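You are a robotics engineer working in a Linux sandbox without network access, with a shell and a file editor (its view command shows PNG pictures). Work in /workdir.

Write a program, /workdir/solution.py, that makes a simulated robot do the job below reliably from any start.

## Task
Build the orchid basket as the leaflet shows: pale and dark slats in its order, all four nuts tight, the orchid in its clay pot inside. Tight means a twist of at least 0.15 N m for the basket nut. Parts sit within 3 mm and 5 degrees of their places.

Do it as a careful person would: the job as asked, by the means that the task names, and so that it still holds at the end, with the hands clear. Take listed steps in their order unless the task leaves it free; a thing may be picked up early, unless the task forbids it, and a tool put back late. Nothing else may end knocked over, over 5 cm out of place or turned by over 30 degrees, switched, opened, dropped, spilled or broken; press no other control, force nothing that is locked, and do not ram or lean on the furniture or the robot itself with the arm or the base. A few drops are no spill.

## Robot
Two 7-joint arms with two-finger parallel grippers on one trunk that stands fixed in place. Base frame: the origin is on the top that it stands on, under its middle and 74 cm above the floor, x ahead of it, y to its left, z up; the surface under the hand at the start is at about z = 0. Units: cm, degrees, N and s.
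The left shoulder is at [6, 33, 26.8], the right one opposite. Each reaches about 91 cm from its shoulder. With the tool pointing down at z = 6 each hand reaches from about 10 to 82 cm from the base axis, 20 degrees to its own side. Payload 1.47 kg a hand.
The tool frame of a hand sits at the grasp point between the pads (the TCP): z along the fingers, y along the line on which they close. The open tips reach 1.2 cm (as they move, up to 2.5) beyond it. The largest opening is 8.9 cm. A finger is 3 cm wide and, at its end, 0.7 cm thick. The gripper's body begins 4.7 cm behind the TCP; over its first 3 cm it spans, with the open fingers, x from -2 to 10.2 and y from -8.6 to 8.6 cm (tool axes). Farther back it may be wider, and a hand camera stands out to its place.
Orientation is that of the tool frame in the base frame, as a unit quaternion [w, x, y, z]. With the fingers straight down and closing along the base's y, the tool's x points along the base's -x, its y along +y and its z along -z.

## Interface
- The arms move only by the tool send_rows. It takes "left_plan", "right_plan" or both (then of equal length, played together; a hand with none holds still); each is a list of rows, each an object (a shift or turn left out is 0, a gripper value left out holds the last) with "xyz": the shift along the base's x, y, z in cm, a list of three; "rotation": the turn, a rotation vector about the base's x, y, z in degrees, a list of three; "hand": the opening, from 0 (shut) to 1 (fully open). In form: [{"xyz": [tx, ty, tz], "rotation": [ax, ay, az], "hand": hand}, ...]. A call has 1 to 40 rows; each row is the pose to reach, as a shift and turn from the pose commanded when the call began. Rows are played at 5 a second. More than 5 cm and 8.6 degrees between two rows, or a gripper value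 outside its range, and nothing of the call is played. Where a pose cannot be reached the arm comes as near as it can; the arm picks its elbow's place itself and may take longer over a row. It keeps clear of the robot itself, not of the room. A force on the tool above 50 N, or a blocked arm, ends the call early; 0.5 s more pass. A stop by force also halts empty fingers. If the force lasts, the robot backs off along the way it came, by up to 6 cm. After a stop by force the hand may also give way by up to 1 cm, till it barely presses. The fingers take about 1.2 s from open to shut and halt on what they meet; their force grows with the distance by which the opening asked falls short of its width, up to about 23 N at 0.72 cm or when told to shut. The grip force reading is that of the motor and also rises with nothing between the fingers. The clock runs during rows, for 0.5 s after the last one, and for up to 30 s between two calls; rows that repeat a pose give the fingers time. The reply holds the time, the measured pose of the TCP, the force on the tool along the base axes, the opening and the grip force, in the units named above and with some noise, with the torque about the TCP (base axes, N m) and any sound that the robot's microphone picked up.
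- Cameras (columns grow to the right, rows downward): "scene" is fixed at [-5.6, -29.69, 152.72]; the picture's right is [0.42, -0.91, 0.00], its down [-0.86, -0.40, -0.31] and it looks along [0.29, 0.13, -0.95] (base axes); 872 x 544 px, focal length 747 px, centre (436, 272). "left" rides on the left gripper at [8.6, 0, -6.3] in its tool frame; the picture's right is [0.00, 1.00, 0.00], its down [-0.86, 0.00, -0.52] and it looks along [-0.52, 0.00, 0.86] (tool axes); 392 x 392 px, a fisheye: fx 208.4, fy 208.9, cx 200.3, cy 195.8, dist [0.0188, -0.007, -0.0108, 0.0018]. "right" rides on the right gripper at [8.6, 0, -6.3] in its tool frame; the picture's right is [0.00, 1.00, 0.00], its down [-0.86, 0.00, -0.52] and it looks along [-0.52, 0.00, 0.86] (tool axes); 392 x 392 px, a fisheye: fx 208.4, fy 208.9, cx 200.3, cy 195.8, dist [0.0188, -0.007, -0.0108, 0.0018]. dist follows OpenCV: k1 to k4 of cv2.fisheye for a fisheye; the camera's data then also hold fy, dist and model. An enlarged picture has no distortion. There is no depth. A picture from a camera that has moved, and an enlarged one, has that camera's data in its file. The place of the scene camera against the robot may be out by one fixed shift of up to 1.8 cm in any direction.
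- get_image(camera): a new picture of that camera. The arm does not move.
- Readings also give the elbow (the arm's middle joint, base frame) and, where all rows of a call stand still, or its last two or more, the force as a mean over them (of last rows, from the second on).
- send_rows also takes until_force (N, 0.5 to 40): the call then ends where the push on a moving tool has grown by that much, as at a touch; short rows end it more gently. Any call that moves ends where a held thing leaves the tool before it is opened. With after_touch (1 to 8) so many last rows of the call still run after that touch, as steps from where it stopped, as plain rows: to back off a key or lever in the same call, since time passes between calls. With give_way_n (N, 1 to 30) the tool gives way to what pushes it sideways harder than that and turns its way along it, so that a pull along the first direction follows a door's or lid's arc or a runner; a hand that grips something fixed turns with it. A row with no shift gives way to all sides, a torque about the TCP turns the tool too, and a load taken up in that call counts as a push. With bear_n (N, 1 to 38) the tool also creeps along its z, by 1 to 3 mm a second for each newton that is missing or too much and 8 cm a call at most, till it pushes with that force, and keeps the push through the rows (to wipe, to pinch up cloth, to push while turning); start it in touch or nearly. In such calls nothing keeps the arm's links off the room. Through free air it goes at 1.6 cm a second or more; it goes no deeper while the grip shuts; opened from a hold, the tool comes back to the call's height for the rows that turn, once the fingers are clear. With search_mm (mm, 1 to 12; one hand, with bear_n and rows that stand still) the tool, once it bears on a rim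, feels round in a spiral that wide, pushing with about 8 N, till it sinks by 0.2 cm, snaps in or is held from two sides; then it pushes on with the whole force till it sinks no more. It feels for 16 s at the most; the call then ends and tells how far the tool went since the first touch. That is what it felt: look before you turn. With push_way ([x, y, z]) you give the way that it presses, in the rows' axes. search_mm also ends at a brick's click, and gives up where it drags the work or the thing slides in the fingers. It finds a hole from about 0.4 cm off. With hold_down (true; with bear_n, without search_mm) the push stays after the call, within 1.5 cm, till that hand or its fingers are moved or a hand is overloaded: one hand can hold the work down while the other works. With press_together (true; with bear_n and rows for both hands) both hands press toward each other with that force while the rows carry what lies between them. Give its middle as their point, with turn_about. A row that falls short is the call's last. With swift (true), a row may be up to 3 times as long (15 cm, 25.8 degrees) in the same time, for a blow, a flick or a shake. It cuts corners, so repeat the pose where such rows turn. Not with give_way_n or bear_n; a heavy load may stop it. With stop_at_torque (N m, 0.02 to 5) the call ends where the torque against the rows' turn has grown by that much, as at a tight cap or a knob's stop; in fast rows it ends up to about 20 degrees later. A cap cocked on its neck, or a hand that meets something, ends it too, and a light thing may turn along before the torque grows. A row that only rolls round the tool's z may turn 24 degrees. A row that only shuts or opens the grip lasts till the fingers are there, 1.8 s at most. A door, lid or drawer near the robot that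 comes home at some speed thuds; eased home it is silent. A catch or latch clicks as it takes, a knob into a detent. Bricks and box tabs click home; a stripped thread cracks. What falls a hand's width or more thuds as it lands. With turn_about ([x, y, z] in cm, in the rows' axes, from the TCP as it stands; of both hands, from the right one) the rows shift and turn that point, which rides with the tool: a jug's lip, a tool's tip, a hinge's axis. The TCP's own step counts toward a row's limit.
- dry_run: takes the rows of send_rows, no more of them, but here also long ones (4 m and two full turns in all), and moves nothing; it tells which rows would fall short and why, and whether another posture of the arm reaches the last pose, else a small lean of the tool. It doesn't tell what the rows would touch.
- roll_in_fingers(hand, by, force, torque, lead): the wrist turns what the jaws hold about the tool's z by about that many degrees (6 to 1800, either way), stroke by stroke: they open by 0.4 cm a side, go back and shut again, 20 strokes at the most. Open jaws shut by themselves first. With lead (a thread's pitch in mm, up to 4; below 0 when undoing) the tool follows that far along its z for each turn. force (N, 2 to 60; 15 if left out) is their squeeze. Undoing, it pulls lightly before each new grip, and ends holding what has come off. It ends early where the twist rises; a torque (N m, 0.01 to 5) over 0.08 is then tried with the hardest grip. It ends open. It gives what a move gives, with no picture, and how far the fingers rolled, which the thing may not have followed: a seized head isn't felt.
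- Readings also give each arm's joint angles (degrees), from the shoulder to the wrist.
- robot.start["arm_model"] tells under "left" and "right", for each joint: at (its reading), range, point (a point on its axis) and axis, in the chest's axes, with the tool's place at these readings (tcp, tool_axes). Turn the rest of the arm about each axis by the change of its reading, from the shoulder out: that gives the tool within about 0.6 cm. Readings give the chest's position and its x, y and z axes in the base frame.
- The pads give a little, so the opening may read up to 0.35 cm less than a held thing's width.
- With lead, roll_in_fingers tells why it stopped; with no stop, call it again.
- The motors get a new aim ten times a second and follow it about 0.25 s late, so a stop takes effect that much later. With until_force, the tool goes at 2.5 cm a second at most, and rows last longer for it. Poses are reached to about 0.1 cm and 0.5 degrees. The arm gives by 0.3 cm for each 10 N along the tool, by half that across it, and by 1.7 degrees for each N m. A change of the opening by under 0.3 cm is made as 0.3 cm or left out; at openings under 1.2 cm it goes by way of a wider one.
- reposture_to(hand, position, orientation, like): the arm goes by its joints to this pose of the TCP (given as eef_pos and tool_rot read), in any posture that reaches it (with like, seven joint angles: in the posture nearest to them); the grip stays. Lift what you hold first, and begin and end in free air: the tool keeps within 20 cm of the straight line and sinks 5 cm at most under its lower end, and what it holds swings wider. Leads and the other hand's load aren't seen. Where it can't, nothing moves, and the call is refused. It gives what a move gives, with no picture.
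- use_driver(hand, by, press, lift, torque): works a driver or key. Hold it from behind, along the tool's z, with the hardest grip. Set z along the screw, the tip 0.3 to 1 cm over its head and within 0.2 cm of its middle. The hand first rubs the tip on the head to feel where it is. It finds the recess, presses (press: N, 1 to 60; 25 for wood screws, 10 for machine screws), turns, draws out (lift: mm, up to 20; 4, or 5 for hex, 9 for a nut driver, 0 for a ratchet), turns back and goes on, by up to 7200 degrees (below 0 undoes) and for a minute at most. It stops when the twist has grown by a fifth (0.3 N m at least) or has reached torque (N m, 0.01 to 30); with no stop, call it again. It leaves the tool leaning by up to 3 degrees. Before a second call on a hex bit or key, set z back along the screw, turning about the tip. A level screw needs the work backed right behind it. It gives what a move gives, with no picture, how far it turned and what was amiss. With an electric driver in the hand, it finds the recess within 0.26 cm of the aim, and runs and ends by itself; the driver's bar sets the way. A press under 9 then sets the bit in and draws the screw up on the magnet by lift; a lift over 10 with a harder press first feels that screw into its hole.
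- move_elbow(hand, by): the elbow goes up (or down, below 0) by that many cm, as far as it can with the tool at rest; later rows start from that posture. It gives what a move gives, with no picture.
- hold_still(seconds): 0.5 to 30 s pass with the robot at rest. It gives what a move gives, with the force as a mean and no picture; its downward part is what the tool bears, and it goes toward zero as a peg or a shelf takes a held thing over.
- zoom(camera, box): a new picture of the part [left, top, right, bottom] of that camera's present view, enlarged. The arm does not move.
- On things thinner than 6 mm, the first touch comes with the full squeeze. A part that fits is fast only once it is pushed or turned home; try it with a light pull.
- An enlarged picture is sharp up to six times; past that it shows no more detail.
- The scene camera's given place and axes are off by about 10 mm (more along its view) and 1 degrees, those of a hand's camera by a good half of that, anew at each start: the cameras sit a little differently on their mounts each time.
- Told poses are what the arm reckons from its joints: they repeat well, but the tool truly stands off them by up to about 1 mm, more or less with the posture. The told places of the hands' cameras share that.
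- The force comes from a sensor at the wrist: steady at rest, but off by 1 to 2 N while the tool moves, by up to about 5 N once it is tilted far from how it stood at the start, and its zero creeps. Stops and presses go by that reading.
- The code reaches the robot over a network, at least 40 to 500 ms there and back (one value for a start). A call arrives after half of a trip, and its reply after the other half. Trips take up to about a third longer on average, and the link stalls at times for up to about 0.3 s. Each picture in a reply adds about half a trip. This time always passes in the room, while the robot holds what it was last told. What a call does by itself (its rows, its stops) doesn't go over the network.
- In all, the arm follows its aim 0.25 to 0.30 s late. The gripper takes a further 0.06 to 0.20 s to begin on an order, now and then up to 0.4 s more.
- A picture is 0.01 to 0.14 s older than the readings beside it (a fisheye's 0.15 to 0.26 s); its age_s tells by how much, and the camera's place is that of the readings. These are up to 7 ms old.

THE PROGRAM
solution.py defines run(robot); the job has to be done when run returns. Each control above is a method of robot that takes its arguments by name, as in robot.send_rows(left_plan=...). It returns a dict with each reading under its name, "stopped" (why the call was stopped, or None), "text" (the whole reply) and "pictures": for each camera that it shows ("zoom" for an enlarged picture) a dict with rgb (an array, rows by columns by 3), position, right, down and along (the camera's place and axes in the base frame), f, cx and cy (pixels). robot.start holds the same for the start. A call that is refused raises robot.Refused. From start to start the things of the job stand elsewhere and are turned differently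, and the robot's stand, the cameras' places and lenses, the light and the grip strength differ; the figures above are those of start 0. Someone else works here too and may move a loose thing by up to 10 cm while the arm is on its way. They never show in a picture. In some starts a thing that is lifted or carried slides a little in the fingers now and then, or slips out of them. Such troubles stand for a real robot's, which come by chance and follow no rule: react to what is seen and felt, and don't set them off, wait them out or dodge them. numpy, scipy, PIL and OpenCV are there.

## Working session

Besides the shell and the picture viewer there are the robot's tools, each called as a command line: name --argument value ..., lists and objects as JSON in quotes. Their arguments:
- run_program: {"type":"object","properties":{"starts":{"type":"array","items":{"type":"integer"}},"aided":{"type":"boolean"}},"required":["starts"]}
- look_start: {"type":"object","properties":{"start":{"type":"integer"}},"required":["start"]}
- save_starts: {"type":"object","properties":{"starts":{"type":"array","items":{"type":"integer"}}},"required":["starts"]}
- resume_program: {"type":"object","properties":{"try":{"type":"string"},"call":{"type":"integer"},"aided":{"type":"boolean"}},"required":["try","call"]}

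Start 0 reads:
t: 0.0
left_eef_pos: [35.74, 16.03, 31.81]
left_tool_rot: [0.0, 0.0, 1.0, 0.0]
left_force: [0.0, 0.0, 0.0]
left_wrist_torque: [0.0, 0.0, 0.0]
left_grip_width: 8.87
left_grasp_force: 0.1
left_joint angles: [45.7, -27.4, -12.6, 127.4, -5.8, 79.5, -144.4]
left_elbow: [0.6, 40.19, 55.18]
right_eef_pos: [37.21, -12.14, 39.03]
right_tool_rot: [0.001, 0.0, 1.0, 0.0]
right_force: [0.0, 0.0, 0.0]
right_wrist_torque: [0.0, 0.0, 0.0]
right_grip_width: 8.87
right_grasp_force: 0.0
right_joint angles: [58.3, -20.0, -19.2, 109.0, -6.5, 89.9, -139.8]
right_elbow: [4.68, -38.5, 55.98]
chest position: [-0.01, -0.01, 26.81]
chest axes: [[1.0, 0.0, 0.0], [0.0, 1.0, 0.0], [0.0, 0.0, 1.0]]
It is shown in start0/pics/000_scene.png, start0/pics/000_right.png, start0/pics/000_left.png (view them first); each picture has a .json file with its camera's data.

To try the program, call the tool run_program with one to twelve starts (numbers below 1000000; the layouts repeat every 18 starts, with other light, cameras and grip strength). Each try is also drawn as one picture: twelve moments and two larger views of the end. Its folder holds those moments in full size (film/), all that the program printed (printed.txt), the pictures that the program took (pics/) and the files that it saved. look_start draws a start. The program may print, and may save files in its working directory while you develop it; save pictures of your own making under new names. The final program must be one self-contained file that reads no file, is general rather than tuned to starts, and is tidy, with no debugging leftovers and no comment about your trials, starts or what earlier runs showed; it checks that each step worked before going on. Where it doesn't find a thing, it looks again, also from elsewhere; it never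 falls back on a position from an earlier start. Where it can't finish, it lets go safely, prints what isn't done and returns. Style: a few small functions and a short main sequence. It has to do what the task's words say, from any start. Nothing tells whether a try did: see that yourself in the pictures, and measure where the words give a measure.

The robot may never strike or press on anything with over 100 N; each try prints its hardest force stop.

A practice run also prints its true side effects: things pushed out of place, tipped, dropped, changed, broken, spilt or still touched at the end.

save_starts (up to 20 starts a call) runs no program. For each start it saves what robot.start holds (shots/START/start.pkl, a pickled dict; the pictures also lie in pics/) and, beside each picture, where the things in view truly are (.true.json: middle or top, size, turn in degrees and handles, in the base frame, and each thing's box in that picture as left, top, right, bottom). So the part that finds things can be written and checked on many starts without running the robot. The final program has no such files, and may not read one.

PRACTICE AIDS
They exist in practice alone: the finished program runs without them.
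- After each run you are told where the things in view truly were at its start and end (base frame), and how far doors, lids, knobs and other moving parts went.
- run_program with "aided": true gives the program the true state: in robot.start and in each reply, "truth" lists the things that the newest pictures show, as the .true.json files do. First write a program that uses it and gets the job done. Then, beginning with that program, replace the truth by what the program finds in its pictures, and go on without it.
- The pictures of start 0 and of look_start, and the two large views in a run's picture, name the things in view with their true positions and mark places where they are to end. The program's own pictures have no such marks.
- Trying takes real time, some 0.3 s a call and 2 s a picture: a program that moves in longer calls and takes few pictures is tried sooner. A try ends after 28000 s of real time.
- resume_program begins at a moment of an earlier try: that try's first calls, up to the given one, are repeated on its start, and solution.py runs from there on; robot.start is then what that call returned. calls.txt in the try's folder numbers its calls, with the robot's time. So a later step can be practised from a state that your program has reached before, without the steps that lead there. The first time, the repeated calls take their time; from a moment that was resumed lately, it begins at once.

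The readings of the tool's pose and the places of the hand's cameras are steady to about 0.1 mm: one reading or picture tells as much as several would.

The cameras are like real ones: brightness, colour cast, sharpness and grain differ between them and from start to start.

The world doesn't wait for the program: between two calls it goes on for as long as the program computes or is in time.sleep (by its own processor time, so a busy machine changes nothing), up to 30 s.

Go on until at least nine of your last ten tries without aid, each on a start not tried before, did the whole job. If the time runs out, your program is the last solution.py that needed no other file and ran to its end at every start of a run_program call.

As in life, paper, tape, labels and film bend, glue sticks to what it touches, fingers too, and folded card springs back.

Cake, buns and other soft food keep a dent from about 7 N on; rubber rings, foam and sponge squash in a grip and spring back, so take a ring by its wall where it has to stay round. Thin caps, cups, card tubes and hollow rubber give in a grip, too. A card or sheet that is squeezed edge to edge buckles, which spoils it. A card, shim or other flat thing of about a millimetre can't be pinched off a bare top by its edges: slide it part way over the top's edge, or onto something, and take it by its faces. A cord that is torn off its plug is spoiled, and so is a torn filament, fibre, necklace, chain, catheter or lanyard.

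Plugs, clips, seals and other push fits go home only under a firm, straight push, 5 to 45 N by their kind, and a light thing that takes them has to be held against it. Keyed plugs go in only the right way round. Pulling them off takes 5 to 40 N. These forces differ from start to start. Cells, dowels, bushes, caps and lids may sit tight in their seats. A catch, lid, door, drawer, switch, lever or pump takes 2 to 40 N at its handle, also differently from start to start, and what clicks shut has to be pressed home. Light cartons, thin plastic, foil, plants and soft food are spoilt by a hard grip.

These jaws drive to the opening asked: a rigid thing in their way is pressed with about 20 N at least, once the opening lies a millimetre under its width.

```bash
cd /workdir; ls -laR . | head -50; cat start0/pics/*.json; nproc; free -g; python3 -V; pip list 2>/dev/null
```

```text
.:
total 16
drwxr-xr-x  4 agent agent 4096 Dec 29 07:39 .
drwxr-xr-x 22 root  root  4096 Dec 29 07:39 ..
drwxr-xr-x  2 agent agent 4096 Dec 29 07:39 pics
drwxr-xr-x  3 agent agent 4096 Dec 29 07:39 start0

./pics:
total 8
drwxr-xr-x 2 agent agent 4096 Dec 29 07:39 .
drwxr-xr-x 4 agent agent 4096 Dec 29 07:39 ..

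./start0:
total 12
drwxr-xr-x 3 agent agent 4096 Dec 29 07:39 .
drwxr-xr-x 4 agent agent 4096 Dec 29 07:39 ..
drwxr-xr-x 2 agent agent 4096 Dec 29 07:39 pics

./start0/pics:
total 1068
drwxr-xr-x 2 agent agent   4096 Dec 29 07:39 .
drwxr-xr-x 3 agent agent   4096 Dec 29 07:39 ..
-rw-r--r-- 1 agent agent    270 Jan  1  1970 000_left.json
-rw-r--r-- 1 agent agent 224171 Jan  1  1970 000_left.png
-rw-r--r-- 1 agent agent    271 Jan  1  1970 000_right.json
-rw-r--r-- 1 agent agent 233020 Jan  1  1970 000_right.png
-rw-r--r-- 1 agent agent    196 Jan  1  1970 000_scene.json
-rw-r--r-- 1 agent agent 611407 Jan  1  1970 000_scene.png
{"position": [27.13, 16.01, 38.18], "right": [-0.0003, 1.0, -0.0006], "down": [0.8559, 0.0005, 0.5171], "along": [0.5171, -0.0003, -0.8559], "f": 208.4, "cx": 200.3, "cy": 195.8, "fy": 208.9, "dist": [0.0188, -0.007, -0.0108, 0.0018], "model": "fisheye", "age_s": 0.245}{"position": [28.52, -12.12, 45.37], "right": [-0.0005, 1.0, -0.0009], "down": [0.8551, 0.0009, 0.5184], "along": [0.5184, -0.0005, -0.8551], "f": 208.4, "cx": 200.3, "cy": 195.8, "fy": 208.9, "dist": [0.0188, -0.007, -0.0108, 0.0018], "model": "fisheye", "age_s": 0.224}{"position": [-5.6, -29.69, 152.72], "right": [0.4237, -0.9058, 0.0], "down": [-0.8597, -0.4021, -0.3148], "along": [0.2852, 0.1334, -0.9491], "f": 747.3, "cx": 436.0, "cy": 272.0, "age_s": 0.037}2
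               total        used        free      shared  buff/cache   available
Mem:               3           0           3           0           0           3
Swap:              0           0           0
Python 3.13.15
```

View /workdir/start0/pics/000_scene.png

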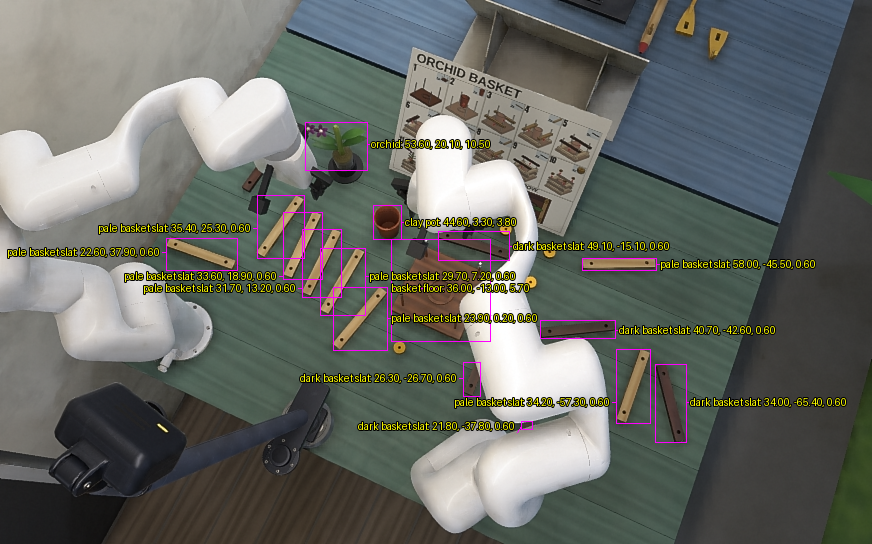

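View /workdir/start0/pics/000_right.png

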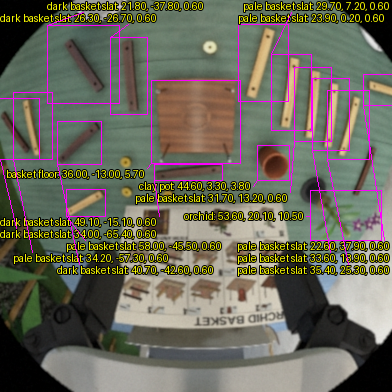

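View /workdir/start0/pics/000_left.png

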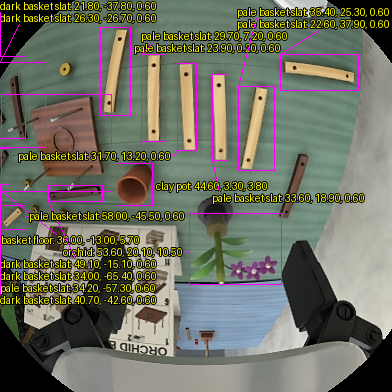

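save_starts --starts '[0,1,2,3,4,5,6,7,8,9,10,11,12,13,14,15,16,17]'

```text
shots/0: start.pkl, pics/000_scene.true.json, pics/000_right.true.json, pics/000_left.true.json
shots/1: start.pkl, pics/000_scene.true.json, pics/000_right.true.json, pics/000_left.true.json
shots/2: start.pkl, pics/000_scene.true.json, pics/000_right.true.json, pics/000_left.true.json
shots/3: start.pkl, pics/000_scene.true.json, pics/000_right.true.json, pics/000_left.true.json
shots/4: start.pkl, pics/000_scene.true.json, pics/000_right.true.json, pics/000_left.true.json
shots/5: start.pkl, pics/000_scene.true.json, pics/000_right.true.json, pics/000_left.true.json
shots/6: start.pkl, pics/000_scene.true.json, pics/000_right.true.json, pics/000_left.true.json
shots/7: start.pkl, pics/000_scene.true.json, pics/000_right.true.json, pics/000_left.true.json
shots/8: start.pkl, pics/000_scene.true.json, pics/000_right.true.json, pics/000_left.true.json
shots/9: start.pkl, pics/000_scene.true.json, pics/000_right.true.json, pics/000_left.true.json
shots/10: start.pkl, pics/000_scene.true.json, pics/000_right.true.json, pics/000_left.true.json
shots/11: start.pkl, pics/000_scene.true.json, pics/000_right.true.json, pics/000_left.true.json
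shots/12: start.pkl, pics/000_scene.true.json, pics/000_right.true.json, pics/000_left.true.json
shots/13: start.pkl, pics/000_scene.true.json, pics/000_right.true.json, pics/000_left.true.json
shots/14: start.pkl, pics/000_scene.true.json, pics/000_right.true.json, pics/000_left.true.json
shots/15: start.pkl, pics/000_scene.true.json, pics/000_right.true.json, pics/000_left.true.json
shots/16: start.pkl, pics/000_scene.true.json, pics/000_right.true.json, pics/000_left.true.json
shots/17: start.pkl, pics/000_scene.true.json, pics/000_right.true.json, pics/000_left.true.json
```

look_start --start 1

```text
t: 0.0
left_eef_pos: [46.2, 3.3, 25.91]
left_tool_rot: [0.001, 0.0, 1.0, 0.0]
left_force: [0.0, 0.0, 0.0]
left_wrist_torque: [0.0, 0.0, 0.0]
left_grip_width: 8.87
left_grasp_force: 0.0
left_joint angles: [19.3, 4.8, 17.9, 106.4, -1.7, 69.0, -142.2]
left_elbow: [12.51, 29.0, 55.61]
right_eef_pos: [49.79, -43.99, 25.3]
right_tool_rot: [0.0, 0.0, 1.0, 0.0]
right_force: [0.0, 0.0, 0.0]
right_wrist_torque: [0.0, 0.0, 0.0]
right_grip_width: 8.87
right_grasp_force: 0.0
right_joint angles: [-49.5, -5.2, 34.2, 117.5, 3.2, 66.9, 163.3]
right_elbow: [9.31, -32.4, 56.39]
chest position: [0.01, 0.01, 26.8]
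chest axes: [[1.0, 0.0, 0.0], [0.0, 1.0, 0.0], [0.0, 0.0, 1.0]]
pictures: runs/002_start1/pics/000_scene.png, runs/002_start1/pics/000_right.png, runs/002_start1/pics/000_left.png
```

```bash
cd /workdir; ls -R shots/0 runs; cat shots/0/pics/000_scene.true.json; echo; python3 -c "
import pickle
s=pickle.load(open('shots/0/start.pkl','rb'))
for k,v in s.items():
    if k=='pictures':
        for c,p in v.items(): print(c,{a:(b if a!='rgb' else b.shape) for a,b in p.items()})
    else: print(k,':',v)
"; python3 -c "import cv2,scipy,numpy,PIL;print(cv2.__version__,scipy.__version__,numpy.__version__,PIL.__version__)"; python3 -c "import matplotlib" ; python3 -c "import torch"; python3 -c "import sklearn"; python3 -c "import mujoco"; which gcc
```

```text
runs:
002_start1

runs/002_start1:
pics

runs/002_start1/pics:
000_left.json
000_left.png
000_right.json
000_right.png
000_scene.json
000_scene.png

shots/0:
pics
start.pkl

shots/0/pics:
000_left.json
000_left.png
000_left.true.json
000_right.json
000_right.png
000_right.true.json
000_scene.json
000_scene.png
000_scene.true.json
{"time_s": 0.0, "things": [{"name": "basket floor", "centre": [36.0, -13.0, 5.7], "size": [16.0, 16.0, 11.4], "yaw": -90.0, "tilt": 0, "foot_top_z": [0.0, 11.4], "box": [391, 239, 490, 341]}, {"name": "clay pot", "centre": [44.6, 3.3, 3.8], "size": [5.8, 5.8, 7.5], "yaw": -12.0, "tilt": 0, "foot_top_z": [0.0, 7.5], "box": [373, 205, 401, 239]}, {"name": "orchid", "centre": [53.6, 20.1, 10.5], "size": [15.0, 4.5, 20.0], "yaw": -62.0, "tilt": 0, "foot_top_z": [0.5, 20.5], "box": [305, 122, 367, 170]}, {"name": "pale basket slat", "centre": [23.9, 0.2, 0.6], "size": [15.6, 2.0, 1.2], "yaw": -13.0, "tilt": 0, "foot_top_z": [0.0, 1.2], "box": [333, 287, 387, 350]}, {"name": "pale basket slat", "centre":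 [29.7, 7.2, 0.6], "size": [15.6, 2.0, 1.2], "yaw": -3.0, "tilt": 0, "foot_top_z": [0.0, 1.2], "box": [320, 248, 365, 315]}, {"name": "pale basket slat", "centre": [31.7, 13.2, 0.6], "size": [15.6, 2.0, 1.2], "yaw": -178.0, "tilt": 0, "foot_top_z": [0.0, 1.2], "box": [302, 229, 341, 297]}, {"name": "pale basket slat", "centre": [22.6, 37.9, 0.6], "size": [15.6, 2.0, 1.2], "yaw": -85.0, "tilt": 0, "foot_top_z": [0.0, 1.2], "box": [166, 238, 237, 270]}, {"name": "dark basket slat", "centre": [26.3, -26.7, 0.6], "size": [15.6, 2.0, 1.2], "yaw": 2.0, "tilt": 0, "foot_top_z": [0.0, 1.2], "box": [463, 362, 480, 396]}, {"name": "dark basket slat", "centre": [49.1, -15.1, 0.6], "size": [15.6, 2.0, 1.2], "yaw": 96.0, "tilt": 0, "foot_top_z": [0.0, 1.2], "box": [438, 231, 509, 260]}, {"name": "dark basket slat", "centre": [21.8, -37.8, 0.6], "size": [15.6, 2.0, 1.2], "yaw": 30.0, "tilt": 0, "foot_top_z": [0.0, 1.2], "box": [521, 421, 532, 429]}, {"name": "dark basket slat", "centre": [34.0, -65.4, 0.6], "size": [15.6, 2.0, 1.2], "yaw": -147.0, "tilt": 0, "foot_top_z": [0.0, 1.2], "box": [655, 364, 686, 442]}, {"name": "pale basket slat", "centre": [33.6, 18.9, 0.6], "size": [15.6, 2.0, 1.2], "yaw": 3.0, "tilt": 0, "foot_top_z": [0.0, 1.2], "box": [283, 212, 322, 279]}, {"name": "pale basket slat", "centre": [35.4, 25.3, 0.6], "size": [15.6, 2.0, 1.2], "yaw": -6.0, "tilt": 0, "foot_top_z": [0.0, 1.2], "box": [257, 195, 304, 258]}, {"name": "pale basket slat", "centre": [58.0, -45.5, 0.6], "size": [15.6, 2.0, 1.2], "yaw": -65.0, "tilt": 0, "foot_top_z": [0.0, 1.2], "box": [582, 258, 656, 270]}, {"name": "pale basket slat", "centre": [34.2, -57.3, 0.6], "size": [15.6, 2.0, 1.2], "yaw": 1.0, "tilt": 0, "foot_top_z": [0.0, 1.2], "box": [616, 349, 650, 423]}, {"name": "dark basket slat",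 "centre": [40.7, -42.6, 0.6], "size": [15.6, 2.0, 1.2], "yaw": -60.0, "tilt": 0, "foot_top_z": [0.0, 1.2], "box": [540, 320, 615, 338]}]}
stopped : None
text : t: 0.0
left_eef_pos: [35.74, 16.03, 31.81]
left_tool_rot: [0.0, 0.0, 1.0, 0.0]
left_force: [0.0, 0.0, 0.0]
left_wrist_torque: [0.0, 0.0, 0.0]
left_grip_width: 8.87
left_grasp_force: 0.1
left_joint angles: [45.7, -27.4, -12.6, 127.4, -5.8, 79.5, -144.4]
left_elbow: [0.6, 40.19, 55.18]
right_eef_pos: [37.21, -12.14, 39.03]
right_tool_rot: [0.001, 0.0, 1.0, 0.0]
right_force: [0.0, 0.0, 0.0]
right_wrist_torque: [0.0, 0.0, 0.0]
right_grip_width: 8.87
right_grasp_force: 0.0
right_joint angles: [58.3, -20.0, -19.2, 109.0, -6.5, 89.9, -139.8]
right_elbow: [4.68, -38.5, 55.98]
chest position: [-0.01, -0.01, 26.81]
chest axes: [[1.0, 0.0, 0.0], [0.0, 1.0, 0.0], [0.0, 0.0, 1.0]]
t : 0.0
left_eef_pos : [35.74, 16.03, 31.81]
left_tool_rot : [0.0, 0.0, 1.0, 0.0]
left_force : [0.0, 0.0, 0.0]
left_wrist_torque : [0.0, 0.0, 0.0]
left_grip_width : 8.87
left_grasp_force : 0.1
left_joint angles : [45.7, -27.4, -12.6, 127.4, -5.8, 79.5, -144.4]
left_elbow : [0.6, 40.19, 55.18]
right_eef_pos : [37.21, -12.14, 39.03]
right_tool_rot : [0.001, 0.0, 1.0, 0.0]
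right_force : [0.0, 0.0, 0.0]
right_wrist_torque : [0.0, 0.0, 0.0]
right_grip_width : 8.87
right_grasp_force : 0.0
right_joint angles : [58.3, -20.0, -19.2, 109.0, -6.5, 89.9, -139.8]
right_elbow : [4.68, -38.5, 55.98]
chest position : [-0.01, -0.01, 26.81]
chest axes : [[1.0, 0.0, 0.0], [0.0, 1.0, 0.0], [0.0, 0.0, 1.0]]
scene {'position': array([ -5.6 , -29.69, 152.72]), 'right': array([ 0.4237, -0.9058,  0.    ]), 'down': array([-0.8597, -0.4021, -0.3148]), 'along': array([ 0.2852,  0.1334, -0.9491]), 'f': 747.3, 'cx': 436.0, 'cy': 272.0, 'age_s': 0.037, 'rgb': (544, 872, 3)}
right {'position': array([ 28.52, -12.12,  45.37]), 'right': array([-5.e-04,  1.e+00, -9.e-04]), 'down': array([0.8551, 0.0009, 0.5184]), 'along': array([ 5.184e-01, -5.000e-04, -8.551e-01]), 'f': 208.4, 'cx': 200.3, 'cy': 195.8, 'fy': 208.9, 'dist': array([ 0.0188, -0.007 , -0.0108,  0.0018]), 'model': 'fisheye', 'age_s': 0.224, 'rgb': (392, 392, 3)}
left {'position': array([27.13, 16.01, 38.18]), 'right': array([-3.e-04,  1.e+00, -6.e-04]), 'down': array([8.559e-01, 5.000e-04, 5.171e-01]), 'along': array([ 5.171e-01, -3.000e-04, -8.559e-01]), 'f': 208.4, 'cx': 200.3, 'cy': 195.8, 'fy': 208.9, 'dist': array([ 0.0188, -0.007 , -0.0108,  0.0018]), 'model': 'fisheye', 'age_s': 0.245, 'rgb': (392, 392, 3)}
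arm_model : {'left': {'at': [45.69, -27.42, -12.57, 127.41, -5.85, 79.52, -144.42], 'range': [[-175.0, 175.0], [-116.0, 118.0], [-175.0, 175.0], [-3.0, 181.0], [-175.0, 175.0], [-95.0, 178.0], [-175.0, 175.0]], 'point': [[6.0, 33.0, 0.0], [6.0, 33.0, 0.0], [-3.43, 42.66, 26.01], [0.57, 40.2, 28.37], [29.56, 20.44, 29.71], [29.56, 20.44, 29.71], [35.74, 16.02, 20.01]], 'axis': [[0.0, 0.0, -1.0], [0.7156, 0.6985, 0.0], [0.3217, -0.3296, -0.8876], [0.5636, 0.82, -0.1002], [-0.7998, 0.572, 0.1822], [0.5817, 0.8134, 0.0], [0.0003, -0.0002, 1.0]], 'slides': [False, False, False, False, False, False, False], 'tcp': [35.74, 16.02, 5.03], 'tool_axes': [[-1.0, -0.0002, 0.0003], [-0.0002, 1.0, 0.0002], [-0.0003, 0.0002, -1.0]]}, 'right': {'at': [58.34, -20.01, -19.24, 109.02, -6.53, 89.92, -139.83], 'range': [[-175.0, 175.0], [-116.0, 118.0], [-175.0, 175.0], [-3.0, 181.0], [-175.0, 175.0], [-95.0, 178.0], [-175.0, 175.0]], 'point': [[6.0, -33.0, 0.0], [6.0, -33.0, 0.0], [0.74, -41.53, 27.53], [4.65, -38.48, 29.23], [31.39, -17.04, 36.91], [31.39, -17.04, 36.91], [37.2, -12.14, 27.21]], 'axis': [[0.0, 0.0, 1.0], [-0.8512, 0.5249, 0.0], [-0.1796, -0.2913, 0.9396], [-0.6411, 0.7591, 0.1128], [0.7639, 0.6453, -0.0007], [-0.6453, 0.7639, -0.0009], [0.0011, -0.0002, -1.0]], 'slides': [False, False, False, False, False, False, False], 'tcp': [37.22, -12.14, 12.23], 'tool_axes': [[-1.0, -0.0004, -0.0011], [-0.0004, 1.0, -0.0002], [0.0011, -0.0002, -1.0]]}}
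4.12.0 1.16.1 2.3.5 12.3.0Traceback (most recent call last):
  File "<string>", line 1, in <module>
    import matplotlib
ModuleNotFoundError: No module named 'matplotlib'
Traceback (most recent call last):
  File "<string>", line 1, in <module>
    import torch
ModuleNotFoundError: No module named 'torch'
Traceback (most recent call last):
  File "<string>", line 1, in <module>
    import sklearn
ModuleNotFoundError: No module named 'sklearn'
which: no gcc in (/usr/local/sbin:/usr/local/bin:/usr/sbin:/usr/bin:/sbin:/bin)
```

View /workdir/runs/002_start1/pics/000_scene.png

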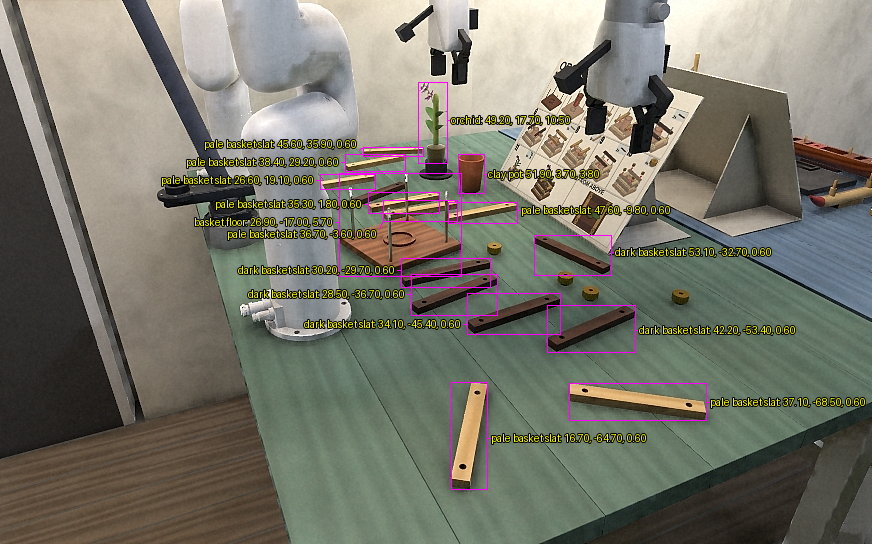

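```bash
cd /workdir; mkdir -p v; cat > mont.py <<'E'
import pickle,cv2,numpy as np
for k in range(3):
    ims=[]
    for i in range(6*k,6*k+6):
        s=pickle.load(open(f'shots/{i}/start.pkl','rb'))
        p=s['pictures']['scene']
        im=p['rgb'][:,:,::-1].copy(); print(i,im.shape,p['position'],p['along'],p['f'],[ (s['pictures'][h]['rgb'].shape,s['pictures'][h]['f']) for h in ('left','right')], s['left_eef_pos'],s['right_eef_pos'],s['chest position'],s['arm_model']['left']['point'][0],s['arm_model']['right']['point'][0])
        im=cv2.resize(im,(872,544))
        cv2.putText(im,str(i),(10,30),0,1,(0,0,255),2)
        ims.append(im)
    cv2.imwrite(f'v/m{k}.png',np.vstack([np.hstack(ims[j:j+2]) for j in (0,2,4)]))
E
python3 mont.py
```

```text
0 (544, 872, 3) [ -5.6  -29.69 152.72] [ 0.2852  0.1334 -0.9491] 747.3 [((392, 392, 3), 208.4), ((392, 392, 3), 208.4)] [35.74, 16.03, 31.81] [37.21, -12.14, 39.03] [-0.01, -0.01, 26.81] [6.0, 33.0, 0.0] [6.0, -33.0, 0.0]
1 (544, 872, 3) [  -7.21 -109.68   50.31] [ 0.3688  0.7974 -0.4777] 605.8 [((392, 392, 3), 208.4), ((392, 392, 3), 208.4)] [46.2, 3.3, 25.91] [49.79, -43.99, 25.3] [0.01, 0.01, 26.8] [6.0, 33.0, 0.0] [6.0, -33.0, 0.0]
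2 (544, 872, 3) [ -7.7  -98.87  50.1 ] [ 0.5234  0.6997 -0.4862] 573.1 [((392, 392, 3), 208.4), ((392, 392, 3), 208.4)] [44.2, 13.73, 26.24] [41.83, -19.83, 25.82] [0.01, -0.02, 26.8] [6.0, 33.0, 0.0] [6.0, -33.0, 0.0]
3 (544, 872, 3) [  5.59 -95.56  76.  ] [ 0.356   0.5829 -0.7304] 594.0 [((392, 392, 3), 208.4), ((392, 392, 3), 208.4)] [38.45, 7.34, 35.02] [33.57, -31.87, 34.78] [-0.02, 0.01, 26.8] [6.0, 33.0, 0.0] [6.0, -33.0, 0.0]
4 (544, 872, 3) [-12.21  -7.51 110.59] [ 0.3473  0.0102 -0.9377] 747.3 [((392, 392, 3), 208.4), ((392, 392, 3), 208.4)] [36.87, 13.17, 33.0] [36.71, -28.23, 31.45] [0.01, -0.01, 26.79] [6.0, 33.0, 0.0] [6.0, -33.0, 0.0]
5 (544, 872, 3) [   6.37 -106.94   47.52] [ 0.3862  0.829  -0.4044] 620.6 [((392, 392, 3), 208.4), ((392, 392, 3), 208.4)] [31.78, 4.39, 38.05] [40.88, -21.7, 29.19] [0.0, -0.01, 26.8] [6.0, 33.0, 0.0] [6.0, -33.0, 0.0]
6 (544, 872, 3) [  7.88 -83.08  84.93] [ 0.2199  0.5696 -0.792 ] 547.9 [((392, 392, 3), 208.4), ((392, 392, 3), 208.4)] [36.22, 14.8, 38.75] [37.29, -12.04, 30.39] [0.0, -0.01, 26.79] [6.0, 33.0, 0.0] [6.0, -33.0, 0.0]
7 (544, 872, 3) [-28.89  22.87 147.18] [ 0.3517 -0.0082 -0.9361] 747.3 [((392, 392, 3), 208.4), ((392, 392, 3), 208.4)] [37.01, 43.15, 31.41] [38.5, 7.12, 33.23] [0.01, 0.01, 26.82] [6.0, 33.0, 0.0] [6.0, -33.0, 0.0]
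8 (544, 872, 3) [ -21.49 -138.35   50.5 ] [ 0.3673  0.8752 -0.315 ] 747.3 [((392, 392, 3), 208.4), ((392, 392, 3), 208.4)] [43.57, 15.81, 30.02] [39.63, -23.9, 27.69] [-0.02, 0.0, 26.78] [6.0, 33.0, 0.0] [6.0, -33.0, 0.0]
9 (544, 872, 3) [  1.59  -8.77 120.35] [ 0.2259 -0.0187 -0.974 ] 718.7 [((392, 392, 3), 208.4), ((392, 392, 3), 208.4)] [37.96, 9.56, 29.52] [36.69, -28.13, 38.09] [-0.01, -0.0, 26.8] [6.0, 33.0, 0.0] [6.0, -33.0, 0.0]
10 (544, 872, 3) [ 10.71  14.06 111.57] [ 0.2372 -0.165  -0.9573] 723.5 [((392, 392, 3), 208.4), ((392, 392, 3), 208.4)] [36.27, 14.82, 31.4] [41.84, -19.75, 26.95] [-0.02, 0.01, 26.79] [6.0, 33.0, 0.0] [6.0, -33.0, 0.0]
11 (544, 872, 3) [ -3.11   4.9  110.07] [ 0.3662 -0.1133 -0.9236] 747.3 [((392, 392, 3), 208.4), ((392, 392, 3), 208.4)] [46.26, 1.26, 27.8] [47.2, -44.25, 30.5] [0.01, 0.01, 26.81] [6.0, 33.0, 0.0] [6.0, -33.0, 0.0]
12 (544, 872, 3) [-10.87   4.07 110.99] [ 0.4057 -0.0126 -0.9139] 747.3 [((392, 392, 3), 208.4), ((392, 392, 3), 208.4)] [41.73, 20.05, 27.41] [41.89, -19.71, 25.42] [-0.0, 0.01, 26.81] [6.0, 33.0, 0.0] [6.0, -33.0, 0.0]
13 (544, 872, 3) [ -76.15 -271.72   74.98] [ 0.3785  0.8982 -0.2236] 747.3 [((392, 392, 3), 208.4), ((392, 392, 3), 208.4)] [42.08, 19.45, 31.17] [35.44, -16.54, 35.19] [0.0, 0.0, 26.8] [6.0, 33.0, 0.0] [6.0, -33.0, 0.0]
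14 (544, 872, 3) [ -4.51   2.81 114.05] [ 0.342  -0.1053 -0.9338] 747.3 [((392, 392, 3), 208.4), ((392, 392, 3), 208.4)] [37.47, 11.43, 39.33] [34.82, -17.96, 34.74] [0.01, 0.01, 26.81] [6.0, 33.0, 0.0] [6.0, -33.0, 0.0]
15 (544, 872, 3) [  5.25 -87.52  81.09] [ 0.2973  0.5933 -0.7481] 549.2 [((392, 392, 3), 208.4), ((392, 392, 3), 208.4)] [40.19, 22.96, 31.89] [37.73, -10.67, 35.44] [-0.0, 0.01, 26.8] [6.0, 33.0, 0.0] [6.0, -33.0, 0.0]
16 (544, 872, 3) [ 10.07 -96.55  83.06] [ 0.2446  0.602  -0.7601] 585.3 [((392, 392, 3), 208.4), ((392, 392, 3), 208.4)] [43.49, 15.82, 25.87] [34.42, -18.69, 34.77] [0.01, -0.01, 26.8] [6.0, 33.0, 0.0] [6.0, -33.0, 0.0]
17 (544, 872, 3) [  1.3   18.73 120.15] [ 0.1656  0.1238 -0.9784] 555.3 [((392, 392, 3), 208.4), ((392, 392, 3), 208.4)] [29.6, 42.39, 29.15] [38.57, 6.57, 34.47] [0.01, 0.0, 26.79] [6.0, 33.0, 0.0] [6.0, -33.0, 0.0]
```

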